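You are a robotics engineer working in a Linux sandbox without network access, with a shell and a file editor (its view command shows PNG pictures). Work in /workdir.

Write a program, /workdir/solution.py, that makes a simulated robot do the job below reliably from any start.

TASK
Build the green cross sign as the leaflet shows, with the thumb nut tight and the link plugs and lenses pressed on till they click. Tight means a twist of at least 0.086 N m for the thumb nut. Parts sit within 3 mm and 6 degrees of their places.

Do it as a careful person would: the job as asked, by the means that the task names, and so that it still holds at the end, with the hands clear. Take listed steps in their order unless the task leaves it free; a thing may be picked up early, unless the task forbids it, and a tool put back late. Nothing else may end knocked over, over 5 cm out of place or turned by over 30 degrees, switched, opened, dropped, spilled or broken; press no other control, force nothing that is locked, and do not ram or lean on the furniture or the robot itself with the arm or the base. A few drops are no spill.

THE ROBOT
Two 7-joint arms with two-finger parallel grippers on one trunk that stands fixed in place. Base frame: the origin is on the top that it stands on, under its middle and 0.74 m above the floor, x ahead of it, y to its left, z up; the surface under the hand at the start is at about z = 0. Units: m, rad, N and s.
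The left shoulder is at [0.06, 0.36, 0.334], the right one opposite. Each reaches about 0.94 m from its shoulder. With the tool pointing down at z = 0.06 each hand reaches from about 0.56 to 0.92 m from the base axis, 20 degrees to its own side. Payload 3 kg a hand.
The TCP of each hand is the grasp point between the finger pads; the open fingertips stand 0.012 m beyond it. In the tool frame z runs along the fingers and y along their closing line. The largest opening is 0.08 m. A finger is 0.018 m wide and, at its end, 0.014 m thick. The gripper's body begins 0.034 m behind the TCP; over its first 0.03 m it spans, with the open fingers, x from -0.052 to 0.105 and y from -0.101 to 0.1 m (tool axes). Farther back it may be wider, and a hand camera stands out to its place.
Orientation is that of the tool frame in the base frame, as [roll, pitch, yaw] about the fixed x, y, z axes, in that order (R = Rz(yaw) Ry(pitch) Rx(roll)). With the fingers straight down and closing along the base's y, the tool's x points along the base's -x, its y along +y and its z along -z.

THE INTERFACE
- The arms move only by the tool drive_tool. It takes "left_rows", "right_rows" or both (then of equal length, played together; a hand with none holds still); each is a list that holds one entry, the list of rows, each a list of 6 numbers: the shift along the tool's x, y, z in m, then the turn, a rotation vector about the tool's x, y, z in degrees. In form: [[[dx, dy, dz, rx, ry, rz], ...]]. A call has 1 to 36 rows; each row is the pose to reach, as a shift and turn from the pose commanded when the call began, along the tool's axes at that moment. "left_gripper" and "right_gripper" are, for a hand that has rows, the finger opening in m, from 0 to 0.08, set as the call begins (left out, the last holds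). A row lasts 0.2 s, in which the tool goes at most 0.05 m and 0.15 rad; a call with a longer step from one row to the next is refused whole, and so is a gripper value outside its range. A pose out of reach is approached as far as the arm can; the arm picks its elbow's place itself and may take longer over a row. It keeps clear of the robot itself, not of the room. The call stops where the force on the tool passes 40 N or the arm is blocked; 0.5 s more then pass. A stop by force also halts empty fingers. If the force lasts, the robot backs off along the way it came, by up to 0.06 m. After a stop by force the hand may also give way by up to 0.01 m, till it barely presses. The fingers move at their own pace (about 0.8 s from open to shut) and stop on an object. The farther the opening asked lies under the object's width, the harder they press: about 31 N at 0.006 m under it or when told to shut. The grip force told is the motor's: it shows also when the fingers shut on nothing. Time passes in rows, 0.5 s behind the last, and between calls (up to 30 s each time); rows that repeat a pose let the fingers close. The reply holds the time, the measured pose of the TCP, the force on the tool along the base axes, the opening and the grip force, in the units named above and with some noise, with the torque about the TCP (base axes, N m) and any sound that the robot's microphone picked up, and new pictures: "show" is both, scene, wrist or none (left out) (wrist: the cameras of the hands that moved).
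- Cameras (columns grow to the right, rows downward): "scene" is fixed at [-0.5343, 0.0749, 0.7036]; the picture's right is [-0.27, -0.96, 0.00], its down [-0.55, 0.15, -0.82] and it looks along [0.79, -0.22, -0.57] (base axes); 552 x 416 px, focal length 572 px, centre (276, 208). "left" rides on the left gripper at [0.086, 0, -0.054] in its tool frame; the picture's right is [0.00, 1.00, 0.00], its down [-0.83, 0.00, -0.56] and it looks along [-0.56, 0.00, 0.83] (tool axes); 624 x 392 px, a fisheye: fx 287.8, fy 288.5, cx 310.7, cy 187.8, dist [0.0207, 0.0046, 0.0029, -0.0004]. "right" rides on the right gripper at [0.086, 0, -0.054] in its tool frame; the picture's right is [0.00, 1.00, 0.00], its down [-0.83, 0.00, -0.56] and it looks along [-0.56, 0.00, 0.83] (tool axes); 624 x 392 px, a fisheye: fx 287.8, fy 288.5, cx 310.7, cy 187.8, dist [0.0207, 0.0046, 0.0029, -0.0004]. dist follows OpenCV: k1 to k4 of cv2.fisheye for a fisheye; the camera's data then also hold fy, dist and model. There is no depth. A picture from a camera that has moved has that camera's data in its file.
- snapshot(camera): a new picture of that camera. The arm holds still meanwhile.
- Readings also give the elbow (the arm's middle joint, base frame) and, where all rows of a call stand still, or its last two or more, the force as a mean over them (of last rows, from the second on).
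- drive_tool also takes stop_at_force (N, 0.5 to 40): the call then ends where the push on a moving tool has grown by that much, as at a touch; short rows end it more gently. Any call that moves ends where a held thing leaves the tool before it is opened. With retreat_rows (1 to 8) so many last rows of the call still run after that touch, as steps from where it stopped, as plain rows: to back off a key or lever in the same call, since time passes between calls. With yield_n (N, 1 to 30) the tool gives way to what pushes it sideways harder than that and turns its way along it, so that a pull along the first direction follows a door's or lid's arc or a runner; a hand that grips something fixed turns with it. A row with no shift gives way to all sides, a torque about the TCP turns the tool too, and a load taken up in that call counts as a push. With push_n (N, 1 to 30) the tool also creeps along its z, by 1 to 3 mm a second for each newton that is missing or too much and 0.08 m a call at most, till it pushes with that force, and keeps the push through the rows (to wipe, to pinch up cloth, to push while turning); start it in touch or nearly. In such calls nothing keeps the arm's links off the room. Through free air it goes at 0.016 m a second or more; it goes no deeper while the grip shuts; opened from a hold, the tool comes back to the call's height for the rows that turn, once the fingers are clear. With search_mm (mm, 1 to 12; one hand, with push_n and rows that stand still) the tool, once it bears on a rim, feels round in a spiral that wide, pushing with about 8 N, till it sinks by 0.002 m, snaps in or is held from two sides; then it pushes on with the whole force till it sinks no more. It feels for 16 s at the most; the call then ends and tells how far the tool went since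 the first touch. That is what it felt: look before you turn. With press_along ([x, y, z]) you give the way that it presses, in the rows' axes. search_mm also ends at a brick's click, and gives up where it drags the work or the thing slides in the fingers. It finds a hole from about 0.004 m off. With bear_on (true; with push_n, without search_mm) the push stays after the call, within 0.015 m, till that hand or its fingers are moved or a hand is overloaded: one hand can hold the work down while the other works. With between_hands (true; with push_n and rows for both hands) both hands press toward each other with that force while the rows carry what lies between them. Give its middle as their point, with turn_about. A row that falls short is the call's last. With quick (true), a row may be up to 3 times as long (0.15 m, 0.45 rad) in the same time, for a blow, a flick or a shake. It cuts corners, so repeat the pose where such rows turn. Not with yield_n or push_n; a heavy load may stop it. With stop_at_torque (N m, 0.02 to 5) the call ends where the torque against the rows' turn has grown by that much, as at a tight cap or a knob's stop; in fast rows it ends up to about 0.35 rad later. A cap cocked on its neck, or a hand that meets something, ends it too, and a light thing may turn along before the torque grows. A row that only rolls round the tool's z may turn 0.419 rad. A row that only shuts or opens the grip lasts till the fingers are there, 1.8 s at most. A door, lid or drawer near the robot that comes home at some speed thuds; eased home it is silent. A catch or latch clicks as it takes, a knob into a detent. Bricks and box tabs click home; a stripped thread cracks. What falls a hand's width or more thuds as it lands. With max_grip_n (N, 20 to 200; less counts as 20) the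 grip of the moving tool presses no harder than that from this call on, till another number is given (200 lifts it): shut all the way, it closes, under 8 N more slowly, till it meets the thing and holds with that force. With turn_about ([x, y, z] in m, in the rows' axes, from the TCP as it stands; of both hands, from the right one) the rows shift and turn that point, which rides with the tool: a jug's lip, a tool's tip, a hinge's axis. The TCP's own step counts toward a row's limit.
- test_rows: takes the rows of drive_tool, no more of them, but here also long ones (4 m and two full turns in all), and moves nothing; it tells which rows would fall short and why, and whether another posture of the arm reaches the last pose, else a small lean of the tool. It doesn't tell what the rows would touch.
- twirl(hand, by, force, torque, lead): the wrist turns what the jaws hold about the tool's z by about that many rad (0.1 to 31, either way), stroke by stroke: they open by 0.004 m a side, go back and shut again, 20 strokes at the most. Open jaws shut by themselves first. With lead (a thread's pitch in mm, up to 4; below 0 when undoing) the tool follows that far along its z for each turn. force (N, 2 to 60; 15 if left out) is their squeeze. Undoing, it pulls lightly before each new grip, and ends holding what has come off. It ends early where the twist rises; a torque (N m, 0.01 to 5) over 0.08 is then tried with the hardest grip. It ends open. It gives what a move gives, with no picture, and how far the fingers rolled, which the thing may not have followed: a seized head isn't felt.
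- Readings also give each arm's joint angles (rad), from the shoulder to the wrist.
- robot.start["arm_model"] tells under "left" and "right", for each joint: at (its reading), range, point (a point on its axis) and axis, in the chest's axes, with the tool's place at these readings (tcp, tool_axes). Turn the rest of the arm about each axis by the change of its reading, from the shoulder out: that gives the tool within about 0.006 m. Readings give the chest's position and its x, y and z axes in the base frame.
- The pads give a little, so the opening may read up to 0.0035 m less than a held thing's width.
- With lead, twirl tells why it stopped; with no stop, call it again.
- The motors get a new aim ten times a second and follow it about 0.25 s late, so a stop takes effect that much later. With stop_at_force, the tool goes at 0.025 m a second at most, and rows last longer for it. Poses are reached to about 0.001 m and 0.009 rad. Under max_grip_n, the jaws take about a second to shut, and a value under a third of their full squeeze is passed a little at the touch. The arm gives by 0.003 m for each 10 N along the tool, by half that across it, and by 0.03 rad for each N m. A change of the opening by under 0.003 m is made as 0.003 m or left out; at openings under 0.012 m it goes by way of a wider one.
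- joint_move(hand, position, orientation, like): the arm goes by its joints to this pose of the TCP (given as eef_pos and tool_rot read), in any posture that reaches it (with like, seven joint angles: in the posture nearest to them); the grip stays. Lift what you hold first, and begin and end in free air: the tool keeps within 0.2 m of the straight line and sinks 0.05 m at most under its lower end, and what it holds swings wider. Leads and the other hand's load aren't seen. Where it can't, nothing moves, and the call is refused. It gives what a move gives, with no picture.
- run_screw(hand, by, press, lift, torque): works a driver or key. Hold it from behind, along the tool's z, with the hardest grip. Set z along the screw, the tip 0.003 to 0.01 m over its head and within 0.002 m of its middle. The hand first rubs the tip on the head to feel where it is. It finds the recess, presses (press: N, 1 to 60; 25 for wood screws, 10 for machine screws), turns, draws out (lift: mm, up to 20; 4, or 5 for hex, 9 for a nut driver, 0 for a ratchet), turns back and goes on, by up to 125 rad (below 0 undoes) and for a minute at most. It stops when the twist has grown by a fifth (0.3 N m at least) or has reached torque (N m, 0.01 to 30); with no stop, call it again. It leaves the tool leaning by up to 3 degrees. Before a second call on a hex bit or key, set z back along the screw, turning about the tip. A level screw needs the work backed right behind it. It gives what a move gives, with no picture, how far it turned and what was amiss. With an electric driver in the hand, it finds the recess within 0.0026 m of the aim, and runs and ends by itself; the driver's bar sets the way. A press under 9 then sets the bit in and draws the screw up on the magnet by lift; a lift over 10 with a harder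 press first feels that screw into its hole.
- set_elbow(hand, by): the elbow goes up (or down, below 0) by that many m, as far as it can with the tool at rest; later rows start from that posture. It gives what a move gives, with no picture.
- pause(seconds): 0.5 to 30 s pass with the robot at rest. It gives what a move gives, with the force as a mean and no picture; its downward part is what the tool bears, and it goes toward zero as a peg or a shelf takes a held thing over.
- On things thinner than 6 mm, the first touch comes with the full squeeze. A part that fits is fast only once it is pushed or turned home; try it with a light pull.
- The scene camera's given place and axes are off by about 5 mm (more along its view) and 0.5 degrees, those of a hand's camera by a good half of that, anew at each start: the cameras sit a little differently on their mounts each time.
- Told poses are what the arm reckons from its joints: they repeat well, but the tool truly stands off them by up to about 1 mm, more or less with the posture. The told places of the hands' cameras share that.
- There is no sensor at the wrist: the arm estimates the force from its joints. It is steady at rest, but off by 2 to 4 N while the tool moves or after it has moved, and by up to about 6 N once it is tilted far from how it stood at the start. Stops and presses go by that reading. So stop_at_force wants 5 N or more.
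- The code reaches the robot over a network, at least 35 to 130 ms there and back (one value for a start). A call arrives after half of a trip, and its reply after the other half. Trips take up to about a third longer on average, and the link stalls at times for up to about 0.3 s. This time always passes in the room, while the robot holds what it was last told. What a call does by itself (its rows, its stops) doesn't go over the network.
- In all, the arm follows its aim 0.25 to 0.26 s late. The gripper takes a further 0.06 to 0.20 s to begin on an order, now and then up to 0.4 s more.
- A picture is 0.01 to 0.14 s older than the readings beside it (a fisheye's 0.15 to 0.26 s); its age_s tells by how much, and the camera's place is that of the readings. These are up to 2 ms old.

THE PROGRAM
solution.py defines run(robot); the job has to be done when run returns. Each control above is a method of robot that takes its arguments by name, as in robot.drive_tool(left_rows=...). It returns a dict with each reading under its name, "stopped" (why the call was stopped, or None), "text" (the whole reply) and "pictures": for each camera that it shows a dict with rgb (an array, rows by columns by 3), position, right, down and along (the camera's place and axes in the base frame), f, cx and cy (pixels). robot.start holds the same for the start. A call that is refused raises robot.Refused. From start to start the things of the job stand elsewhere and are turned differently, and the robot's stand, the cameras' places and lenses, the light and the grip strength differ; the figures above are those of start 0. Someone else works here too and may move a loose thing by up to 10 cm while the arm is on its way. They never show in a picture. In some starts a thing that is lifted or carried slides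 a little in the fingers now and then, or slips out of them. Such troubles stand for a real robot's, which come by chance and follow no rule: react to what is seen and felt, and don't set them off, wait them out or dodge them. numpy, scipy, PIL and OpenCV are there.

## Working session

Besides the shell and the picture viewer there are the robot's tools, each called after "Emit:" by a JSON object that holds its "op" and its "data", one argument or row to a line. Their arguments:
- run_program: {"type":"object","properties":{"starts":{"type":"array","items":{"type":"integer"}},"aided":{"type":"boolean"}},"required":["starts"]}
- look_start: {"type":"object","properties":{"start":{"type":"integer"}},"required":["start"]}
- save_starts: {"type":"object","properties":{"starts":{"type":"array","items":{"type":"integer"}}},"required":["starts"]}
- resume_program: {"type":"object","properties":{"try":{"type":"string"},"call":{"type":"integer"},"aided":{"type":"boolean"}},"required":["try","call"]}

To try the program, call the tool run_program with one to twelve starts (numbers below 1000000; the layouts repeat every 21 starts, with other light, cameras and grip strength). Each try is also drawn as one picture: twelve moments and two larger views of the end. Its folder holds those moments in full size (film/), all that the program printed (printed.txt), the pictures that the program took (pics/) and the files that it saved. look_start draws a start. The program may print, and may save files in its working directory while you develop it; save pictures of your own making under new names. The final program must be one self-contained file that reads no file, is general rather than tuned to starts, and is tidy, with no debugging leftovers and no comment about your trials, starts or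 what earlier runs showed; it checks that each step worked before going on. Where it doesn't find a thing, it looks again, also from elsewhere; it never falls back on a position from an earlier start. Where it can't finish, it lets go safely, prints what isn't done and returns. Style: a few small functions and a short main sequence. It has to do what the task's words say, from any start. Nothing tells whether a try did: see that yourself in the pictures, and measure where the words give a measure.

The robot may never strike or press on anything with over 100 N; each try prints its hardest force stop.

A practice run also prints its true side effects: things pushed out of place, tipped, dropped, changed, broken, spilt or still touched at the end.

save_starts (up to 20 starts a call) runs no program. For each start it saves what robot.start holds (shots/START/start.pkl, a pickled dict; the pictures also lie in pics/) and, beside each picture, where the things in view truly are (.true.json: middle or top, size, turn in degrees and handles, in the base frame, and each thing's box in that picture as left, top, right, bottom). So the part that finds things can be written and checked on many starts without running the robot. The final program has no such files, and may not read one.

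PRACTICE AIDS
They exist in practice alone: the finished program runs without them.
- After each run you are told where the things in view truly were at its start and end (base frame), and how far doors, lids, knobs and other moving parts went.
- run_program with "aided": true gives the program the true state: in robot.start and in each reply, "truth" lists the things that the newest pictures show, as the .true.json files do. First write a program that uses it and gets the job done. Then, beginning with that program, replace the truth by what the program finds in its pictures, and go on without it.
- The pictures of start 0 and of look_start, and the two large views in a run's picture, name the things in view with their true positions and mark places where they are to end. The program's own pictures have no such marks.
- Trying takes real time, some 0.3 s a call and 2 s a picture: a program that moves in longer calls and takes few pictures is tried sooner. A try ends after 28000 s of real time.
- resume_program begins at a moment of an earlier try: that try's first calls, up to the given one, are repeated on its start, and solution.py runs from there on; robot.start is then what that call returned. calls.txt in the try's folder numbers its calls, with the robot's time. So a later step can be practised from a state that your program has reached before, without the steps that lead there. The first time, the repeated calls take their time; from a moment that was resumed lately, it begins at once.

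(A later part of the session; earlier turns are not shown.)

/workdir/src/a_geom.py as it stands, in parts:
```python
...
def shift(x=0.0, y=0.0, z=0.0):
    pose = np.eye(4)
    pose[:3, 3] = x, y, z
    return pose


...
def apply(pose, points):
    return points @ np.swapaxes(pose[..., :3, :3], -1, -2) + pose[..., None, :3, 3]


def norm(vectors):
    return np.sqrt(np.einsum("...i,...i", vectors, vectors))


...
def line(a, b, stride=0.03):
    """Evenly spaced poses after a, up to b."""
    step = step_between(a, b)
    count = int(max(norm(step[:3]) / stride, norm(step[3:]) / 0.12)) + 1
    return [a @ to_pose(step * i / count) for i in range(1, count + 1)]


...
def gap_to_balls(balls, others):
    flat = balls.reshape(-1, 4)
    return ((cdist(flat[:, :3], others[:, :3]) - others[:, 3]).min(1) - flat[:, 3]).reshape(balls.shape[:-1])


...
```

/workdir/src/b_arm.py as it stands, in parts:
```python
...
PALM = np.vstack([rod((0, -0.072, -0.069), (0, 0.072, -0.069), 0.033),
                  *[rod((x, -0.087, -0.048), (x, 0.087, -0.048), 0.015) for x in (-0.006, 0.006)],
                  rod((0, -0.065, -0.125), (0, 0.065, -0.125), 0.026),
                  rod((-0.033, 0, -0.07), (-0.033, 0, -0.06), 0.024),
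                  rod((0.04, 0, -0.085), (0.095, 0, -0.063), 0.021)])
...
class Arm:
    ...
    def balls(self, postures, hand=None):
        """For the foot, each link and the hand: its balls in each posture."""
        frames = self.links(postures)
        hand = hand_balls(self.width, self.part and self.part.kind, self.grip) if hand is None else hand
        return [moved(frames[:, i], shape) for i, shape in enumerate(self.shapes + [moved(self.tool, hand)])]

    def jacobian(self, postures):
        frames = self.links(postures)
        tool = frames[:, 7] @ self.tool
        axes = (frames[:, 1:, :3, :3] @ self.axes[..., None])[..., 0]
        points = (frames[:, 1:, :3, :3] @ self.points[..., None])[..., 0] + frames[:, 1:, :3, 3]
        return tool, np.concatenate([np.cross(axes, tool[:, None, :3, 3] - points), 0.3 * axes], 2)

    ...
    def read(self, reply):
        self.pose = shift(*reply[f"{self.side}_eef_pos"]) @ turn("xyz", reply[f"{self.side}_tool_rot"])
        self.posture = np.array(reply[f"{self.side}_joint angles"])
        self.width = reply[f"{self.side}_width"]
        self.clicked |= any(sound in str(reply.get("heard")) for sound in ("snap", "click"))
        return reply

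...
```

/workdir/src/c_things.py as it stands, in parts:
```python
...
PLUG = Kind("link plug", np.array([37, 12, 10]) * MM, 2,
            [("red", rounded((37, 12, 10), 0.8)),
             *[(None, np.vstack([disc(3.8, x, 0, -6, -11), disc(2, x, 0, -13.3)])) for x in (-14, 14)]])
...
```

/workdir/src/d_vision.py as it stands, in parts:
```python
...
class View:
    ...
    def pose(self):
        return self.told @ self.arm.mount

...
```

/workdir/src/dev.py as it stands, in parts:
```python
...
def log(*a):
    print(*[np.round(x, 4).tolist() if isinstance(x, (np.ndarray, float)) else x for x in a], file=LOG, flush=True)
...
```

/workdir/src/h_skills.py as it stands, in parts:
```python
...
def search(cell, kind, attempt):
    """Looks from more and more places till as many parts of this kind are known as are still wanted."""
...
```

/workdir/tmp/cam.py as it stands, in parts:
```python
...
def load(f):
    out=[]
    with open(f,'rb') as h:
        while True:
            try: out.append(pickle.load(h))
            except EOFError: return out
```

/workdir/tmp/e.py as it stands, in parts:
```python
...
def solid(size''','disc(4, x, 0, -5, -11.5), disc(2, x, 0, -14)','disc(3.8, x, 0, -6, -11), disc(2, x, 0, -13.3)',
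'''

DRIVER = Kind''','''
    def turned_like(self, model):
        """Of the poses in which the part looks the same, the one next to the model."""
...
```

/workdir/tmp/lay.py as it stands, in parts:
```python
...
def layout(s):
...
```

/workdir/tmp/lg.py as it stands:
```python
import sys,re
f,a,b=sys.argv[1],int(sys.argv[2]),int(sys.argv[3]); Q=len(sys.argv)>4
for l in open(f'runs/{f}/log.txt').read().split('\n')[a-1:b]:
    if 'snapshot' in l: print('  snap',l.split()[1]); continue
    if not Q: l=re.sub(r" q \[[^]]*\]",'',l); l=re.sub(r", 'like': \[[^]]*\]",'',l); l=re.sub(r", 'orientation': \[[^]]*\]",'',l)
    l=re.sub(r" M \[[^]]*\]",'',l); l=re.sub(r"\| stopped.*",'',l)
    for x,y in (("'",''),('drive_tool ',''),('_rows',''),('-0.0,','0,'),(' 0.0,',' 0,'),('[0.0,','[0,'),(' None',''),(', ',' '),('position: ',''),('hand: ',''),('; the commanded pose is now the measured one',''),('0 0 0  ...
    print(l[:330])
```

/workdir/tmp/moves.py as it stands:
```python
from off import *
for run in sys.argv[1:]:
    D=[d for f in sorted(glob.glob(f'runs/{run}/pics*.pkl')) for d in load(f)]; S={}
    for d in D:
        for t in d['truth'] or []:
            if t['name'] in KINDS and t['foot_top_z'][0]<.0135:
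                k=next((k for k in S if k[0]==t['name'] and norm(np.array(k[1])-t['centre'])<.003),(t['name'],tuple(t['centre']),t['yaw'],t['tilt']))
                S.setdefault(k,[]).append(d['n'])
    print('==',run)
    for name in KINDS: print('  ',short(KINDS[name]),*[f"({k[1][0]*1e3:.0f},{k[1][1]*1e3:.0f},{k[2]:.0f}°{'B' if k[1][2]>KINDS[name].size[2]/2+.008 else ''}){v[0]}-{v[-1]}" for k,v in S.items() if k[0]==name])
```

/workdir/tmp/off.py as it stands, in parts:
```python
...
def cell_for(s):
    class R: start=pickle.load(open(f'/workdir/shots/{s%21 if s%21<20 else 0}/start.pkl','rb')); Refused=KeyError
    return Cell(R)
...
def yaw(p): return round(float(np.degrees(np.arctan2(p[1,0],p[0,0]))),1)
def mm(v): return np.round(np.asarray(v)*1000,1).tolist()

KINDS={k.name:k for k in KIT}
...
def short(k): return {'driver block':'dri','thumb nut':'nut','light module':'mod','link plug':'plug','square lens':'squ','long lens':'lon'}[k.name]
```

```bash
cd /workdir && cat > tmp/sm.py <<'E'
import sys,re,numpy as np,glob
NM=(('driver block','dri'),('thumb nut','nut'),('light module','mod'),('link plug','plug'),('square lens','squ'),('long lens','lon'),('does not lie as it seemed to','differs'),('the ',''))
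runs=[r.split('/')[1] for a in sys.argv[1:] for r in sorted(glob.glob(f'runs/{a}' if '_' in a else f'runs/{a}_*'))]
for f in runs:
    print('==',f[4:],end=': '); refs=0; kind=''; snaps=0
    for i,l in enumerate(open(f'runs/{f}/log.txt').read().split('\n'),1):
        if l.startswith('>>'):
            l=l[3:]
            for a,b in NM: l=l.replace(a,b)
            V=[np.array(eval(x)) for x in re.findall(r'\[[-\d., e]*,[-\d., e]*\]',l)]
            s=re.sub(r'-?\b0\.0\b','0',l).replace(', ',' ')
            if l.startswith('seen'): kind=l.split()[1]
            elif l.startswith('SETBACK'): print(f'\n  {i}!!'+l[8:],end=' ')
            elif l.startswith('grip'):
                if np.linalg.norm(V[0][[0,2]])>2.2 or abs(V[0][3:]).max()>3 or V[1][0]<.4: print(f'{i}:{s}',end=' ')
            elif l.startswith('short'):
                if float(l.split()[1])>.0025 and kind!='nut': print(f'{i}:{kind} short{float(l.split()[1])*1e3:.0f}',end=' ')
            elif l.startswith(('searched','home','passed')):
                if np.linalg.norm(V[0][:2])>2.5 or abs(V[0][3:5]).max()>3 or l.startswith('home') and abs(V[0][2])>2: print(f'{i}:{kind} {s}',end=' ')
            elif l.startswith('seated'):
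                if np.linalg.norm(V[0][:3])>2 or abs(V[0][3:]).max()>2.5 or V[1][0]<.5: print(f'{i}:{kind} {s}',end=' ')
            else: print(f'{i}:{s}',end=' ')
        elif 'REFUSED' in l: refs+=1
        elif l.startswith('Traceback'): print('\nCRASH',open(f'runs/{f}/log.txt').read()[-700:])
        else:
            if m:=re.search(r'heard: ([^|]*)',l):
                if m[1].strip()=='snap': snaps+=1
                else: print(f'{i}<{m[1]}>',end=' ')
            if (m:=re.search(r'stopped[^:]*: ([^;|]*)',l)) and not re.search('changed by as much|it sank and|twist at',m[1]): print(f'{i}<{m[1][:60]}>',end=' ')
    print(f'| refs {refs} snaps {snaps}')
E
python3 tmp/sm.py 016
```

```text
== start2: 
  38!!left arm finds no free way 
  102!!fingers met something on their way to nut 
  115!!fingers met something on their way to nut 289:mod short7 392:plug short4 
  399!!left hand did not get to [ 0.38 -0.15  0.07] 
  457!!right hand did not get to [ 0.25 -0.15  0.08] 552:grip plug [0.2 0 2.3 0 4.0 0] [0.47 12.8 0.78] 568:grip plug [-0.4 -0.1 -2.2 0 -2.1 0] [0.76 34.1 0.75] 586:plug short6 | refs 11 snaps 9
== start21: 156:mod short8 181:grip mod [-1.1 0.1 -0.7 0 1.5 0] [0.15 -13.0 0.65] 185:grip mod [-0.4 0 0.4 0 -0.2 0] [0.24 -5.4 0.63] 328:plug short4 459:plug short3 541:plug short3 690:grip lon [3.2 -0.1 -0.4 -0.1 -6.1 0] [0.32 5.1 0.96] 695:grip lon [-0.2 -0.7 -0.1 0 -0.5 0] [0.33 6.4 0.95] 774:grip lon [3.3 -0.4 -0.1 0 0.1 -0.1] [0.81 85.5 0.91] | refs 10 snaps 9
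== start22: 303<the held thing left the tool> 
  304!!a plug slipped out of fingers 334<thud > 334<the held thing left the tool> 
  335!!a plug slipped out of fingers 384:plug short5 436:plug short4 
  476!!there is less room round plug than it seemed 480:grip plug [0.4 -0.1 0.1 0 -1.5 0] [0.15 -9.3 0.76] 501:grip plug [0.4 0.1 2.6 0 1.8 0] [0.45 11.8 0.78] 536:plug short7 661:grip lon [1.8 -0.9 1.7 0.1 -1.9 0] [0.09 -37.9 0.96] 666:grip lon [1.8 -0.4 1.2 0 -0.5 0] [0.08 -40.0 0.95] 
  709!!lon differs 767:lon seated [-0.6 0.2 -0.2 0 0.1 0.2] [0.36 7.9 1.0] | refs 14 snaps 9
== start26: 85:grip nut [0.6 -0.1 2.2 0 -0.8 0] [0.47 6.9 0.6] 
  162!!mod differs 185:mod short8 194:mod seated [-0.2 0.7 0 -0.1 0.1 0.7] [0.41 30.6 1.0] 215:grip mod [0.2 -0.2 0.3 0 -0.4 0] [0.34 7.7 0.84] 351:plug short8 427:plug short6 476:plug short7 528:plug short7 551<the held thing left the tool> 
  552!!a squ slipped out of fingers 679:grip lon [0.2 0 -0.2 0 -0.8 0] [0.38 15.4 0.88] 697<the held thing left the tool> 
  698!!a lon slipped out of fingers 787:lon seated [-1.0 0.4 -0.3 0 0.1 0.1] [0.36 8.0 1.0] | refs 7 snaps 9
== start3: 189:mod seated [-0.1 0.6 0 0 0 -0.2] [0.49 51.2 1.0] 295:plug short3 321:grip plug [-0.2 0 -0.2 0 0.5 0] [0.13 -10.0 0.82] 326:grip plug [0 0 0 0 0 0] [0.2 -5.7 0.82] 374:plug short5 402<thud > 402<the held thing left the tool> 
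  403!!a plug slipped out of fingers 447:plug short4 506<thud > 506<the held thing left the tool> 
  507!!a plug slipped out of fingers 527:grip plug [-1.0 -0.3 -0.4 0 3.9 0] [0.81 41.3 0.78] 578:plug short4 704:grip lon [1.5 -0.9 -1.3 0 -3.1 -0.1] [0.52 39.3 0.93] 707:lon short4 766:grip lon [-0.1 0 5.5 0 5.7 0] [0.06 -52.8 0.96] 770:grip lon [-0.5 0 3.5 0 4.0 0] [0.02 -60.5 0.96] 
  782!!lon differs 
  811!!lon differs 817<the force on the tool passed its limit at 40 N (the readings> 
  831!!no lon is within reach 
  862!!lon differs 867<the force on the tool passed its limit at 60 N (the readings> 
  894!!lon differs 
  924!!lon differs 
  953!!no lon is within reach | refs 7 snaps 8
== start7: 97:nut home [-3.1 1.5 1.8 0.5 0.7 24.8] 126:mod short9 232:mod short9 318:plug short6 369:plug short6 445:plug short5 
  532!!right hand did not get to [ 0.36 -0.15  0.13] 542:plug short4 
  549!!plug did not click 647:lon short3 775:lon seated [-0.1 0.2 -0.1 0 0 0.1] [0.43 15.6 1.0] | refs 17 snaps 9
```

View /workdir/runs/016_start3/film.png

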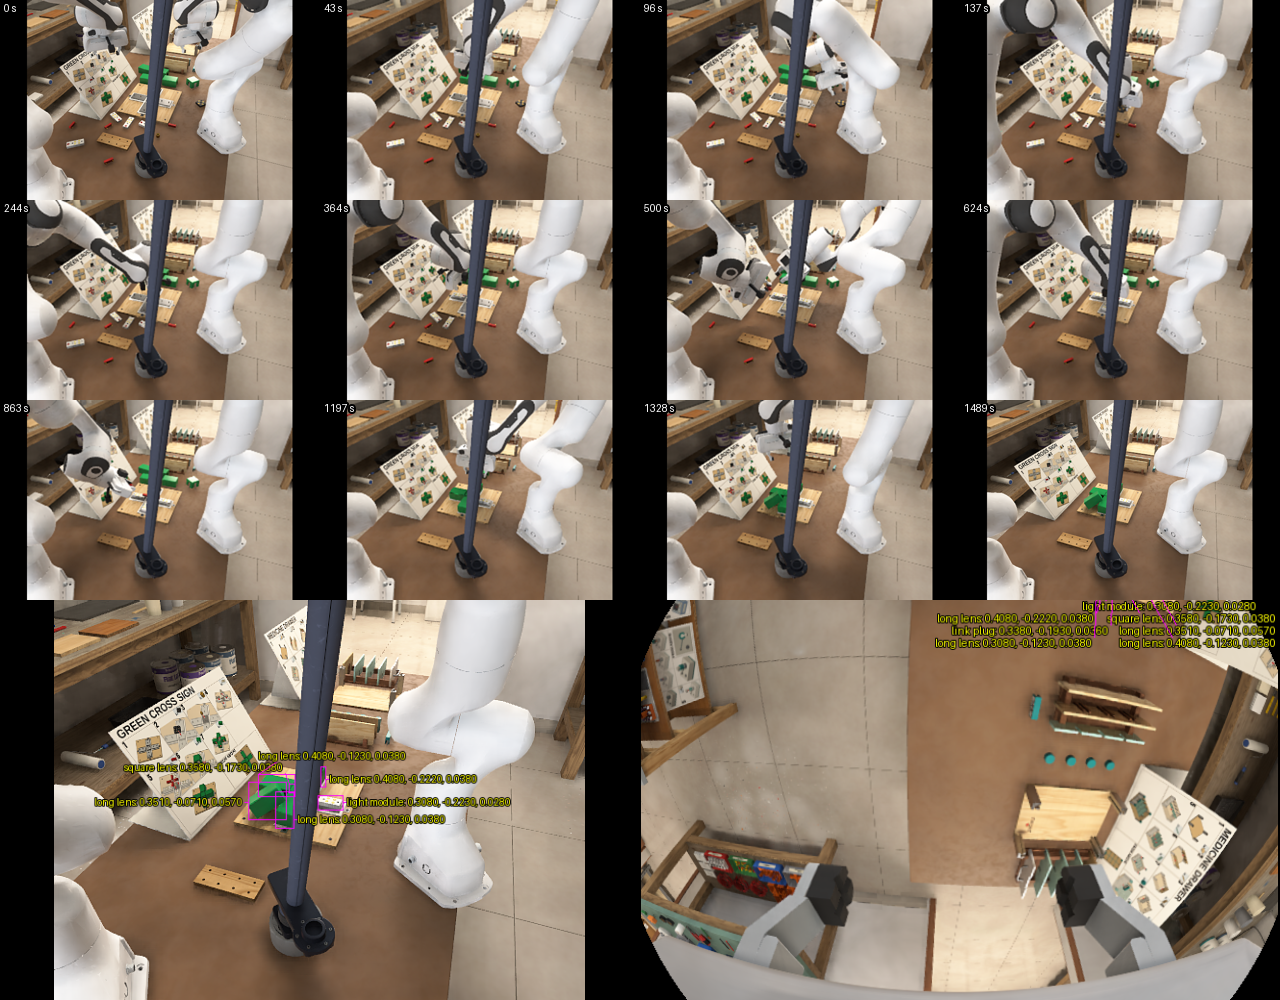

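```bash
cd /workdir && cat > tmp/inhand.py <<'E'
from off import *
def runs(args): return [r.split('/')[1] for a in args for r in sorted(glob.glob(f'runs/{a}' if '_' in a else f'runs/{a}_*'))]
if __name__=='__main__':
  for run in runs(sys.argv[1:]):
    c=cell_for(int(run.split('start')[1])); print('==',run); g0={}
    for d in [d for f in sorted(glob.glob(f'runs/{run}/pics*.pkl')) for d in load(f)]:
        for a in c.arms:
            _,p,g=d['mine']['arms'][a.side]
            if not p: g0.pop(a,None)
            if p and a.side==d['cam']:
                if d['tag'][-1]=='pick_up' or d['tag'][-2]=='pick_up' and d['tag'][-1]=='look' : g0.pop(a,None)
                g0.setdefault(a,g)
                a.read(d['state']); k=KINDS[p['kind']]; P=a.pose@g0[a]@shift(z=-.0045*(k is PLUG))
                t=min([t for t in d['truth'] or [] if t['name']==k.name],key=lambda t:norm(P[:3,3]-t['centre']),default=None)
                if not t: continue
                e=a.pose[:3,:3].T@(t['centre']-P[:3,3]); dt=t['tilt']-np.degrees(np.arccos(min(1,P[2,2])))
                if norm(e)>.0022 or abs(dt)>2: print(f"{d['n']}{short(k)} {d['tag'][-2]}",*mm(e),f"t{dt:.0f} y{(t['yaw']-yaw(P)+45)%90-45:.0f} g",*mm(g0[a][[0,2],3]),end=' | ')
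    print()
E
python3 tmp/inhand.py 016; for a in "22 300 303" "22 331 334" "26 549 551" "26 695 697" "3 400 402" "3 504 506"; do set -- $a; echo; python3 tmp/lg.py 016_start$1 $2 $3 | cut -c1-200 | grep -v snap; done
```

```text
== 016_start2
447plug put_down -2.5 -0.8 -0.1 t-0 y1 g -0.2 7.6 | 462plug fetch -3.0 -0.6 1.1 t0 y1 g 2.6 9.8 | 466plug pick_up -2.9 -0.2 0.7 t0 y1 g 2.6 9.8 | 
== 016_start21
149mod fetch -1.8 -5.4 1.0 t-0 y-12 g -19.2 20.2 | 153mod pick_up 3.6 -5.0 8.2 t19 y-10 g -19.2 20.2 | 156mod put_down 4.3 -4.4 8.3 t15 y-11 g -19.2 20.2 | 300plug pick_up -2.5 -0.0 0.0 t-0 y0 g 0.2 7.5 | 578lon fetch 2.9 1.4 -1.5 t1 y-6 g 29.6 18.2 | 582lon pick_up 3.0 1.8 -1.4 t1 y-6 g 29.6 18.2 | 586lon put_down 3.6 0.9 -0.9 t-1 y-6 g 29.6 18.2 | 650lon fetch 3.1 -0.0 -0.1 t-0 y1 g 0.1 15.1 | 654lon pick_up 3.0 -0.4 -0.0 t-0 y1 g 0.1 15.1 | 657lon insert 3.5 -0.1 -0.3 t-0 y0 g 0.1 15.1 | 
== 016_start22
367plug insert 0.6 -0.1 -0.3 t3 y0 g 0.2 8.3 | 535lon insert -0.8 0.6 2.7 t-0 y0 g -0.3 15.1 | 553lon fetch 3.8 -2.4 2.2 t-0 y7 g 17.5 32.0 | 557lon pick_up 3.5 -1.6 2.1 t-0 y7 g 17.5 32.0 | 561lon put_down 5.5 -3.6 3.2 t-0 y10 g 17.5 32.0 | 
== 016_start26
76nut put_down 1.2 -0.1 2.2 t-0 y23 g 2.1 8.7 | 
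== 016_start3
51dri pick_up -1.8 0.1 0.6 t4 y-0 g -5.3 9.1 | 55dri put_down -2.0 0.3 1.3 t-2 y0 g -5.3 9.1 | 266plug fetch -0.1 4.5 -0.1 t-0 y-0 g 2.5 10.2 | 270plug pick_up -0.3 4.9 -0.8 t0 y-0 g 2.5 10.2 | 274plug put_down -0.5 4.3 0.0 t0 y0 g 2.5 10.2 | 450plug put_down -2.0 0.4 2.0 t1 y-1 g 0.2 7.5 | 469plug pick_up -2.1 0.5 1.0 t0 y-0 g 2.7 9.1 | 641lon fetch 12.2 4.1 3.1 t2 y-12 g 29.5 11.8 | 645lon pick_up 13.2 4.5 2.4 t3 y-13 g 29.5 11.8 | 648lon put_down 14.1 5.4 5.0 t2 y-16 g 29.5 11.8 | 
== 016_start7
286plug fetch -2.7 0.5 0.6 t0 y-0 g 3.7 10.8 | 297plug hand_over -2.2 -0.5 0.3 t0 y0 g 3.7 10.8 | 421plug pick_up -2.1 -0.1 1.1 t-0 y0 g 1.7 9.6 | 

# 252 517.2 {left: [still 1]} -> [0.0891 -0.043 0.0161] F [0.3 -0.6 1.8] w 0.0361 32.7 
# 254 518.3 {left: [0.0115 0 -0.0096 0 0 0 2]} -> [0.0891 -0.0432 0.0313] F [0.7 -1.5 1.3] w 0.0361 33.0 
# 255 519.4 {left: [0 0 -0.045 0 0 0 3]} -> [0.1151 -0.067 0.0606] F [0.3 -1.4 1.6] w 0.0038 0.0 stopped in row 3 (left hand): the held thing left the tool stopped in row 3 (left hand): the held thing

# 281 554.7 {left: [still 1]} -> [0.1305 -0.0791 0.0705] F [-0.5 -0.5 2.0] w 0.0361 33.0 
>> grip link plug [-0.5 -0.2 0.8 0 1.8 0.0] [0.78 36.1 0.74]
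# 283 557.5 joint_move {left [0.3 -0.05 0.18]} -> [0.2186 -0.0854 0.1442] F [-0.2 -0.6 1.4] w 0.0 6.6 stopped (left hand): the held thing left the tool heard: thud 

# 461 841.2 {right: [still 1]} -> [0.4625 -0.3454 0.0427] F [-0.2 0 -1.7] w 0.0535 36.2 
# 463 842.7 {right: [0 0 -0.057 0 0 0 4]} -> [0.4621 -0.3458 0.0993] F [-0.6 -1.3 -1.2] w 0.0023 0.0 stopped in row 4 (right hand): the held thing left the tool stopped in row 4 (right hand): the held

# 584 1076.0 {left: [still 1]} -> [0.4758 -0.1747 0.0479] F [-1.6 1.2 -0.1] w 0.0535 37.3 
# 586 1077.4 {left: [0 0 -0.057 0 0 0 4]} -> [0.4753 -0.1741 0.1042] F [-1.4 1.0 -2.0] w 0.0065 0.1 stopped in row 4 (left hand): the held thing left the tool stopped in row 4 (left hand): the held th

>> grip link plug [-0.4 0.3 -0.2 0 1.4 0.0] [0.72 21.3 0.6]
# 339 661.6 joint_move {right [0.221 0.2 0.271]} -> [0.3137 0.2342 0.1388] F [0.9 1.3 0.9] w 0.0 29.4 stopped (right hand): the held thing left the tool heard: thud 

>> grip link plug [-0.1 0 0.7 0 1.3 -0.0] [0.66 26.4 0.72]
# 428 793.3 joint_move {right [0.379 -0.033 0.135]} -> [0.3788 -0.0331 0.131] F [1.4 0.5 1.0] w 0.0 28.6 stopped (right hand): the held thing left the tool heard: thud 
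```

```bash
cd /workdir && sed -i "s/{k\[2\]:.0f}°{/{k[2]:.0f}°t{k[3]}{/; s/t\['foot_top_z'\]\[0\]<.0135/t['foot_top_z'][0]<.0135 and not any(a[1] for a in d['mine']['arms'].values())/" tmp/moves.py && python3 tmp/moves.py 016_start22 016_start26 016_start3 | grep -v -E "dri|nut"
```

```text
== 016_start22
   mod (212,-37,-33°t0)6-97 (262,7,138°t0)6-122 (294,75,-13°t0)6-148 (111,170,53°t0)6-173 (358,-55,-135°t0B)196-196
   plug (99,95,42°t90)6-390 (168,71,-47°t0B)6-221 (84,-38,48°t90)6-248 (99,-154,118°t90)6-273 (123,-74,51°t90)258-273 (351,-50,45°t90B)415-415
   squ (373,-433,155°t0)6-467
   lon (436,-489,-138°t0)6-603 (485,-318,-69°t0)6-522 (585,-233,44°t0)6-497 (610,-328,48°t0)6-548 (238,-176,-35°t0B)571-571 (358,-55,-135°t0B)626-626
== 016_start26
   mod (150,-241,103°t0)6-169 (235,-14,-39°t0)6-114 (255,48,-68°t0)6-134 (308,74,-45°t0)6-217 (253,-14,-69°t0)139-143 (359,-55,-134°t0B)192-239
   plug (111,142,-176°t90)6-372 (96,14,-53°t90)6-309 (193,-53,135°t90)6-263 (325,192,81°t90)6-414 (236,-173,91°t90B)330-330
   squ (463,-345,-131°t0)6-457 (463,-350,-131°t0)466-471
   lon (244,-335,153°t0)6-556 (395,-428,49°t0)6-523 (571,-244,58°t0)6-497 (631,-303,45°t0)6-618 (476,-174,135°t0B)580-580 (495,-182,146°t0B)589-593 (359,-290,45°t0B)640-640
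== 016_start3
   mod (203,-78,-148°t0)6-116 (256,-10,-47°t0)6-141 (236,235,-99°t0)6-192 (318,33,16°t0)6-166
   plug (154,-189,-135°t90)6-261 (275,81,111°t90)6-217 (85,131,94°t90)6-395 (355,229,138°t90)6-329 (364,-285,-45°t90B)284-284 (270,213,28°t90)342-347 (358,-51,0°t90B)418-418 (441,-42,167°t90)431-437 (238,-172,44°t90B)460-460
   squ (401,-461,-177°t0)6-503
   lon (468,-345,46°t0)6-609 (578,-341,39°t0)6-636 (546,-234,48°t0)6-535 (657,-269,-147°t0)6-560 (358,-55,-135°t0B)583-583 (351,-71,-97°t33B)659-824
```

```bash
cd /workdir && for a in "2 35 39" "2 97 102" "2 111 113" "2 124 128" "2 393 399" "2 454 457" "7 528 532" "7 541 549"; do set -- $a; echo; python3 tmp/lg.py 016_start$1 $2 $3 | sed 's/stopped in row \([0-9]*\) ([a-z ]*): the force on the tool changed.*/STOP\1/' | cut -c1-190 | grep -v "snap \|still 1\]}"; done
```

```text
# 37 86.6 {left: [still 1] left_gripper: 0.054} -> [0.3807 -0.1633 0.1501] F [0.7 0.6 -0.3] w 0.054 0.2 
>> SETBACK the left arm finds no free way
# 38 89.5 {left: [still 1] left_gripper: 0.054} -> [0.3807 -0.1634 0.1501] F [0.7 0.5 -0.1] w 0.054 0.2 

>> seen thumb nut [0.1 0 0 0 0 -5.6] 0.8065 0.0
# 87 151.8 {left: [0 0.0001 0.03 0 0 5.6116 3]} -> [0.2358 -0.0804 0.0428] F [0.3 0.3 0.7] w 0.0298 0.0 
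# 88 153.8 {left: [0 0 0.029 0 0 0 8] stop_at_force: 7} -> [0.2355 -0.0804 0.0244] F [-0.1 0.4 0.8] w 0.0298 0.0 STOP7
# 89 154.8 {left: [0 0 -0.0181 0 0 0 2]} -> [0.2363 -0.0803 0.0428] F [0.9 0.6 -1.0] w 0.0298 0.0 
# 90 156.1 {left: [0.0001 -0.0008 -0.03 0.0339 -0.1146 0.0268 3]} -> [0.2368 -0.0799 0.0721] F [-0.1 0.9 1.0] w 0.0298 0.1 
>> SETBACK the fingers met something on their way to the thumb nut

# 98 166.1 {left: [-0.0002 0.0004 0.03 0 0 -4.5383 3]} -> [0.2362 -0.0803 0.0425] F [0.6 1.2 1.2] w 0.0298 0.0 
# 99 168.0 {left: [0 0 0.029 0 0 0 8] stop_at_force: 7} -> [0.2358 -0.0803 0.0243] F [-0.1 0.6 1.2] w 0.0298 0.1 STOP7
# 100 169.0 {left: [0 0 -0.0182 0 0 0 2]} -> [0.2358 -0.0806 0.0423] F [0.1 0.8 -0.2] w 0.0298 0.1 

# 109 179.8 {left: [0.0004 0.0003 0.03 0 0 0.5287 3]} -> [0.2358 -0.0809 0.043] F [-0.3 1.4 0.2] w 0.0298 0.0 
# 110 182.1 {left: [0 0 0.029 0 0 0 8] stop_at_force: 7} -> [0.2361 -0.0804 0.0138] F [0.7 0.7 0.3] w 0.0298 0.0 
# 111 183.3 {left: [still 1] left_gripper: 0.0} -> [0.2361 -0.0803 0.0138] F [0.8 0.8 0.5] w 0.0151 35.8 

# 332 645.0 {left: [still 3] push_n: 12 search_mm: 3} -> [0.378 -0.1512 0.0508] F [0 0 0.0] w 0.011 35.2 stopped in row 3 (left hand): it sank and bears again or is held from two sides the l
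>> searched [-0.9 0.6 -3.1 0.7 0.6 0.8]
# 333 649.8 {left: [-0.0003 0.0002 0.016 0 0 0 21] stop_at_force: 30} -> [0.3784 -0.1525 0.0468] F [-3.7 7.9 24.8] w 0.011 35.6 heard: snap
>> home [0.3 -0.7 -0.9 -0.9 0.3 -0.4]
# 334 651.3 {left: [still 1] left_gripper: 0.018} -> [0.3781 -0.1525 0.0466] F [0 0.4 0.0] w 0.0181 0.1 
# 335 652.4 {left: [0.0004 -0.0004 -0.0259 0 0 0 2]} -> [0.3786 -0.1514 0.0605] F [-0.1 0 1.1] w 0.0181 0.2 
>> SETBACK the left hand did not get to [ 0.38 -0.15  0.07]

# 382 joint_move {right [0.226 -0.156 0.075]} REFUSED it found no way there; nothing moved
# 383 joint_move {right [0.246 -0.149 0.084]} REFUSED it found no way there; nothing moved
# 384 718.0 {right: [-0.0299 0.016 0.0063 -4.2966 -1.0266 -11.4062 2]} -> [0.2624 -0.1486 0.086] F [0.5 -0.7 0.5] w 0.0511 0.0 right hand out of reach approached as far as the arm can: row 2
>> SETBACK the right hand did not get to [ 0.25 -0.15  0.08]

# 449 joint_move {right [0.361 -0.152 0.128]} REFUSED it found no way there; nothing moved
# 450 843.9 joint_move {right [0.363 -0.141 0.112]} -> [0.3632 -0.141 0.1113] F [1.0 0.7 -1.0] w 0.0109 41.2 
# 451 joint_move {right [0.361 -0.152 0.128]} REFUSED it found no way there; nothing moved
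# 452 844.9 {right: [-0.0018 0.0065 -0.0192 -0.5477 -2.4558 -3.146 2]} -> [0.3621 -0.1454 0.1187] F [0.2 0.9 -1.0] w 0.0109 40.7 right hand out of reach approached as far as the arm can: row
>> SETBACK the right hand did not get to [ 0.36 -0.15  0.13]

# 460 875.2 {right: [-0.0008 0 0.025 0 0 0 13] stop_at_force: 7} -> [0.3378 -0.1928 0.0508] F [0.5 0.5 0.5] w 0.0109 41.1 STOP13
>> short 0.0038
# 461 880.9 {right: [still 3] push_n: 12 search_mm: 3} -> [0.3381 -0.1932 0.0479] F [-1.1 1.9 0.2] w 0.0109 40.6 stopped in row 3 (right hand): it sank and bears again or is held from two si
>> searched [-0.8 -0.5 -0.8 -0.5 0.7 -0.7]
# 462 883.4 {right: [-0.0007 -0.0002 0.016 0 0 0 20] stop_at_force: 30} -> [0.3381 -0.1931 0.0476] F [-0.3 1.2 2.2] w 0.0109 41.3 STOP10
# 463 886.6 {right: [-0.0007 -0.0002 0.016 0 0 0 21] stop_at_force: 36} -> [0.338 -0.1932 0.0474] F [-0.8 1.4 1.1] w 0.0109 41.0 STOP13
# 464 887.6 {right: [0.0011 0.0003 -0.0247 0 0 0 2]} -> [0.3382 -0.1931 0.0721] F [0.4 0.8 -2.0] w 0.0109 41.4 
# 465 888.6 {right: [0.0011 0.0008 -0.03 0.6231 -0.5977 0.7069 2]} -> [0.3376 -0.1929 0.1026] F [1.3 0.8 -2.2] w 0.0109 40.7 
>> SETBACK the link plug did not click
```

```bash
cd /workdir && python3 tmp/lg.py 016_start7 537 540 | grep ">>";  python3 tmp/lg.py 016_start7 550 566 | sed 's/stopped in row \([0-9]*\) ([a-z ]*): the force on the tool changed.*/STOP\1/' | cut -c1-170 | grep -v "snap \|still 1\]}\|joint_move"; python3 tmp/lg.py 016_start7 520 531 q | sed 's/orientation: \[[^]]*\]//; s/F \[[^]]*\]//' | cut -c1-200 | grep -v snap;  python3 tmp/lg.py 016_start2 449 456 q | sed 's/orientation: \[[^]]*\]//; s/F \[[^]]*\]//' | cut -c1-200; grep -h -o "REFUSED.*" runs/016*/log.txt | sort | uniq -c; python3 -c "
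import pickle; print(pickle.load(open('shots/0/start.pkl','rb'))['arm_model']['right']['range'])"
```

```text
>> grip link plug [-0.1 0.4 -1.3 0 -2.0 0.0] [0.8 21.0 0.59]
>> grip link plug [-0.2 0.1 0.2 0 1.0 0.0] [0.65 14.3 0.57]
# 469 891.5 {right: [0.0002 0 0.0298 -0.0023 -0.9676 -0.002 2]} -> [0.3367 -0.1937 0.0727] F [-0.9 0.9 0.3] w 0.0109 40.8 
# 470 894.7 {right: [-0.0004 0 0.025 0 0 0 13] stop_at_force: 7} -> [0.3373 -0.1938 0.0477] F [-0.6 0.7 1.5] w 0.0109 41.3 
>> short 0.0005
# 471 897.5 {right: [-0.0003 0 0.016 0 0 0 21] stop_at_force: 30} -> [0.3373 -0.194 0.047] F [0.3 0.6 0.2] w 0.0109 40.9 STOP11
>> home [0.1 0.5 -0.3 -0.3 0.2 -0.1]
# 472 898.9 {right: [still 1] right_gripper: 0.018} -> [0.3374 -0.194 0.0468] F [-0.7 0.6 0.1] w 0.018 0.0 
# 473 899.9 {right: [0.0004 0.0002 -0.0253 0 0 0 2]} -> [0.3362 -0.1938 0.0718] F [1.2 0 -2.3] w 0.018 0.1 
# 474 901.0 {right: [-0.0002 0.0007 -0.03 0.3061 0.1588 -0.0907 3]} -> [0.3371 -0.1924 0.1017] F [0 0.5 -2.0] w 0.018 0.2 
>> seated [0.7 0.5 0 0 0 -0.3] [0.81 24.2 1.0]
# 441 837.9 joint_move {right [0.338 -0.103 0.187]  like: [-1.268 0.737 1.37 2.783 -1.969 -0.041 -1.347]} -> [0.3382 -0.1034 0.1872]  w 0.0109 41.1 q [-1.271 0.742 1.372 2.782 -1.976 -0.038 -1.346] 
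# 442 839.2 joint_move {right [0.36 -0.12 0.159]  like: [-1.291 0.656 1.448 2.811 -1.674 0.163 -1.78]} -> [0.3597 -0.1204 0.1586]  w 0.0109 41.1 q [-1.285 0.63 1.443 2.81 -1.679 0.136 -1.768] 
# 443 joint_move {right [0.338 -0.192 0.103]  like: [-1.338 0.496 1.605 2.869 -1.084 0.57 -2.644]} REFUSED it found no way there; nothing moved
# 444 joint_move {right [0.361 -0.152 0.128]  like: [-1.312 0.563 1.524 2.839 -1.381 0.353 -2.206]} REFUSED it found no way there; nothing moved
# 445 joint_move {right [0.363 -0.135 0.143]  like: [-1.298 0.596 1.483 2.825 -1.53 0.244 -1.987]} REFUSED it found no way there; nothing moved
# 446 841.1 {right: [-0.0056 0.0196 0.0069 -6.5699 -3.5604 -6.4691 2]} -> [0.3634 -0.1349 0.1437]  w 0.0109 41.3 q [-0.394 0.126 0.672 2.618 -2.121 -0.269 -1.147] 
# 447 joint_move {right [0.361 -0.152 0.128]  like: [-1.312 0.563 1.524 2.839 -1.381 0.353 -2.206]} REFUSED it found no way there; nothing moved
# 448 842.6 joint_move {right [0.364 -0.135 0.109]  like: [-0.853 0.344 1.098 2.729 -1.751 0.042 -1.677]} -> [0.3645 -0.1354 0.1093]  w 0.0109 41.0 q [-0.815 0.323 1.065 2.723 -1.768 0.021 -1.644] 
# 449 joint_move {right [0.361 -0.152 0.128]  like: [-1.312 0.563 1.524 2.839 -1.381 0.353 -2.206]} REFUSED it found no way there; nothing moved
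# 450 843.9 joint_move {right [0.363 -0.141 0.112]  like: [-1.063 0.443 1.294 2.781 -1.575 0.187 -1.925]} -> [0.3632 -0.141 0.1113]  w 0.0109 41.2 q [-1.038 0.408 1.274 2.78 -1.573 0.155 -1.916] 
# 451 joint_move {right [0.361 -0.152 0.128]  like: [-1.312 0.563 1.524 2.839 -1.381 0.353 -2.206]} REFUSED it found no way there; nothing moved
# 452 844.9 {right: [-0.0018 0.0065 -0.0192 -0.5477 -2.4558 -3.146 2]} -> [0.3621 -0.1454 0.1187]  w 0.0109 40.7 q [-1.141 0.384 1.379 2.817 -1.419 0.157 -2.073] right hand out of reach approached as 
>> seated [1.0 0.1 -0.1 0 0 -0.3] [0.94 23.5 0.78]
# 378 713.3 {right: [still 1] right_gripper: 0.051} -> [0.3366 -0.1508 0.1046]  w 0.0511 0.2 q [-1.121 0.492 1.534 2.803 -1.059 0.588 -0.965] 
# 379 joint_move {right [0.226 -0.156 0.075]  like: [-0.894 0.428 1.551 2.917 -0.925 0.696 -1.477]} REFUSED it found no way there; nothing moved
# 380 joint_move {right [0.28 -0.147 0.088]  like: [-1.008 0.46 1.542 2.86 -0.992 0.642 -1.221]} REFUSED it found no way there; nothing moved
# 381 715.9 {right: [-0.0426 0.0378 0.0159 -6.8584 0.3253 -19.7394 4]} -> [0.28 -0.1472 0.0881]  w 0.0511 0.1 q [-1.026 0.955 1.489 2.813 -1.337 1.075 -1.03] 
# 382 joint_move {right [0.226 -0.156 0.075]  like: [-0.894 0.428 1.551 2.917 -0.925 0.696 -1.477]} REFUSED it found no way there; nothing moved
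# 383 joint_move {right [0.246 -0.149 0.084]  like: [-0.96 0.692 1.52 2.865 -1.131 0.885 -1.253]} REFUSED it found no way there; nothing moved
# 384 718.0 {right: [-0.0299 0.016 0.0063 -4.2966 -1.0266 -11.4062 2]} -> [0.2624 -0.1486 0.086]  w 0.0511 0.0 q [-1.059 1.581 1.456 2.815 -1.58 1.677 -1.033] right hand out of reach approached as far
     66 REFUSED it found no way there; nothing moved
[[-2.86234, 2.86234], [-1.72788, 1.72788], [-2.86234, 2.86234], [0.10472, 3.03687], [-2.86234, 2.86234], [-0.57596, 3.12414], [-3.64774, 2.07694]]
```

```bash
cd /workdir && cat > tmp/t.py <<'E'
from off import *
import re
A=[];R=[]
for f in glob.glob('runs/01[56]*/log.txt'):
    for l in open(f):
        side='left' if 'left' in l[:60] else 'right'
        if m:=re.search(r' q (\[[^]]*\])',l): A.append((side,eval(m[1]),'joint_move' in l))
        if 'REFUSED' in l and (m:=re.search(r"'like': (\[[^]]*\])",l)): R.append((side,eval(m[1]),f[5:16],l.split()[1]))
c=cell_for(0)
def g(side,q):
    a=c.left if side=='left' else c.right; L=[x[0] for x in a.balls(np.array(q),PALM)]
    return [gap_to_balls(L[i],L[j]).min()*1e3 for i,j in ((5,1),(5,2),(6,1),(6,2),(7,1),(5,3))]
Q=np.array([q for _,q,_ in A]); J=np.array([j for *_,j in A])
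for lo in np.arange(-2.5,2.5,.5):
    s=(Q[:,4]>lo)&(Q[:,4]<lo+.5); print(lo,s.sum(),Q[s,3].max(),Q[s&J,3].max(),sorted(q[3] for _,q,*_ in R if lo<q[4]<lo+.5 and q[3]>2.75))
G=np.array([g(s,q) for s,q,j in A if q[3]>2.75 and j]); print('ok min',G.min(0).round())
for s,q,f,n in R[::3]: print(f,n,s[0],np.round(q,2).tolist(),np.round(g(s,q)).astype(int).tolist())
E
OMP_NUM_THREADS=1 python3 tmp/t.py
```

```text
-2.5 193 2.847 2.803 []
-2.0 154 2.815 2.81 [2.811, 2.825]
-1.5 565 2.843 2.801 [2.839, 2.839, 2.839, 2.839, 2.865, 2.869, 2.869]
-1.0 332 2.981 2.852 [2.758, 2.86, 2.885, 2.885, 2.885, 2.917, 2.917]
-0.5 1457 2.946 2.868 []
0.0 1269 2.885 2.885 []
0.5 172 2.916 2.913 []
1.0 189 2.899 2.875 [2.773]
1.5 75 2.93 2.883 []
2.0 109 2.864 2.862 []
ok min [14. 48. 91. 66. 78. 97.]
015_start0/ 236 r [-0.63, 0.41, 1.0, 2.58, -1.57, -0.46, -0.87] [225, 176, 204, 170, 248, 122]
015_start0/ 243 r [2.0, -0.04, -1.75, 2.71, 0.75, 0.8, -1.14] [87, 117, 210, 314, 171, 99]
015_start0/ 413 r [-1.11, 0.39, 1.47, 2.41, -0.36, 1.39, -2.21] [245, 176, 292, 253, 248, 111]
016_start3/ 227 r [0.08, 0.26, 0.59, 2.53, -1.82, 0.08, 1.24] [248, 179, 219, 193, 295, 121]
016_start3/ 390 r [1.45, 0.35, 0.06, 2.42, -0.05, 0.38, -1.67] [257, 169, 383, 359, 340, 108]
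016_start3/ 515 r [0.02, 0.13, 0.04, 2.47, -0.04, 1.27, -2.09] [246, 164, 303, 316, 220, 107]
016_start2/ 380 r [-1.01, 0.46, 1.54, 2.86, -0.99, 0.64, -1.22] [130, 91, 196, 158, 172, 118]
016_start2/ 401 l [0.67, -0.17, 0.37, 2.68, 1.57, 0.56, -1.94] [198, 165, 236, 248, 244, 122]
016_start2/ 473 r [-1.03, 1.07, 1.24, 2.65, -2.49, -0.03, 0.88] [199, 151, 123, 84, 170, 115]
016_start26 289 r [-1.05, 0.6, 1.42, 2.7, -1.11, 0.67, -2.59] [183, 143, 241, 202, 271, 119]
016_start26 534 r [-1.77, 0.27, 1.95, 2.42, -0.83, 1.08, -1.29] [255, 184, 324, 287, 269, 117]
016_start26 553 r [-1.99, 0.94, 1.5, 2.88, -0.96, 1.12, -2.1] [122, 83, 176, 143, 179, 118]
016_start22 379 r [1.52, 0.28, -0.04, 2.54, 0.03, 0.32, -2.42] [225, 156, 345, 333, 321, 107]
016_start22 385 r [1.52, 0.28, -0.04, 2.54, 0.03, 0.32, -2.42] [225, 156, 345, 333, 321, 107]
016_start22 427 r [0.14, -0.04, 0.42, 2.36, -1.89, -0.41, 1.36] [285, 193, 256, 229, 304, 120]
016_start22 433 r [-0.46, 0.5, 0.85, 2.5, -2.19, -0.22, 1.13] [246, 179, 190, 159, 225, 118]
016_start7/ 188 l [1.22, 0.59, -0.06, 1.9, 0.07, 0.66, -1.24] [342, 205, 523, 429, 479, 108]
016_start7/ 258 r [0.63, 0.2, -0.3, 2.6, -0.53, 0.18, -0.85] [220, 163, 305, 303, 291, 113]
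016_start7/ 355 l [0.78, -0.01, 0.19, 2.62, 2.14, 0.59, -2.6] [228, 168, 207, 211, 259, 118]
016_start7/ 440 r [-1.29, 0.66, 1.45, 2.81, -1.67, 0.16, -1.78] [146, 107, 146, 107, 222, 121]
016_start7/ 445 r [-1.3, 0.6, 1.48, 2.82, -1.53, 0.24, -1.99] [142, 102, 157, 119, 228, 121]
016_start7/ 451 r [-1.31, 0.56, 1.52, 2.84, -1.38, 0.35, -2.21] [137, 97, 169, 131, 232, 121]
015_start1/ 223 r [-1.05, 0.61, 1.42, 2.69, -1.1, 0.68, -2.59] [183, 144, 243, 203, 271, 119]
015_start1/ 319 r [1.5, 0.28, -0.02, 2.54, 0.01, 0.32, -2.5] [228, 157, 346, 333, 329, 107]
015_start1/ 365 r [-0.49, 0.44, 0.92, 2.47, -1.86, -0.32, 1.29] [254, 184, 217, 185, 271, 120]
015_start1/ 408 r [0.09, 0.18, -0.0, 2.51, -0.06, 1.3, -1.0] [239, 161, 279, 304, 201, 108]
015_start10 194 r [-1.05, 0.6, 1.42, 2.7, -1.11, 0.68, -2.59] [183, 143, 242, 202, 271, 119]
015_start10 269 r [1.41, 0.69, -0.1, 1.73, -0.03, 1.06, -3.39] [359, 212, 531, 463, 506, 107]
015_start10 275 r [1.41, 0.69, -0.1, 1.73, -0.03, 1.06, -3.39] [359, 212, 531, 463, 506, 107]
015_start10 289 r [1.24, 0.68, 0.08, 1.73, -0.14, 1.07, -3.27] [365, 214, 534, 463, 509, 109]
015_start10 305 r [-1.02, 1.01, 1.25, 2.65, -2.47, -0.04, 0.9] [199, 152, 125, 86, 171, 115]
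015_start10 430 l [0.99, 0.84, 0.37, 1.51, -0.69, 0.58, -2.34] [358, 208, 558, 435, 610, 100]
015_start10 439 l [0.99, 0.84, 0.37, 1.51, -0.69, 0.58, -2.34] [358, 208, 558, 435, 610, 100]
015_start10 448 l [0.99, 0.84, 0.37, 1.51, -0.69, 0.58, -2.34] [358, 208, 558, 435, 610, 100]
015_start10 457 l [0.99, 0.84, 0.37, 1.51, -0.69, 0.58, -2.34] [358, 208, 558, 435, 610, 100]
016_start21 269 r [1.98, -0.06, -1.73, 2.71, 0.75, 0.78, -1.13] [86, 117, 210, 312, 172, 99]
016_start21 368 r [-1.02, 1.04, 1.25, 2.65, -2.48, -0.03, 0.89] [199, 152, 124, 85, 171, 115]
016_start21 527 r [-1.1, 0.39, 1.47, 2.4, -0.36, 1.39, -2.21] [246, 177, 294, 254, 249, 111]
```

```bash
cd /workdir && cat > tmp/carry.py <<'E'
from inhand import *
import re
im=np.full((640,700,3),255,np.uint8); P=lambda p:(int((0.45-p[1])*600),int((0.9-p[0])*600)); H=[]
for run in runs(sys.argv[1:]):
    c=cell_for(int(run.split('start')[1])); q={}; cur=0
    for l in open(f'runs/{run}/log.txt'):
        side='left' if 'left' in l[:60] else 'right'; a=getattr(c,side)
        if m:=re.search(r' w ([\d.]+) ([\d.]+) q (\[[^]]*\])',l):
            Q=np.array(eval(m[3]))
            if 'joint_move' in l and float(m[2])>20:
                T=a.jacobian(np.linspace(q[side],Q,20))[0]; cur=max(cur,T[:,2,3].max())
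                for u,v in zip(T,T[1:]): cv2.line(im,P(u[:3,3]),P(v[:3,3]),(0,160,0) if u[2,3]<.15 else (255,0,0) if u[2,3]<.25 else (0,0,255),1)
            elif cur and float(m[2])<5 and 'gripper' in l: H.append(cur); cur=0
            q[side]=Q
from lay import layout
for pose,size in layout(0).bench.fixtures:
    cv2.polylines(im,[cv2.convexHull(np.array([P(p) for p in apply(pose,solid(np.array(size)*1000))]))],True,(0,0,0))
for y,r in((.36,.1),(-.36,.1),(0,.05)): cv2.circle(im,P((.06*bool(y),y)),int(r*600),(0,0,0))
cv2.imwrite('tmp/a.png',im); print(len(H),np.percentile(H,[10,30,50,70,90,100]).round(2))
E
OMP_NUM_THREADS=1 python3 tmp/carry.py 016
```

```text
154 [0.09 0.14 0.17 0.21 0.29 0.58]
```

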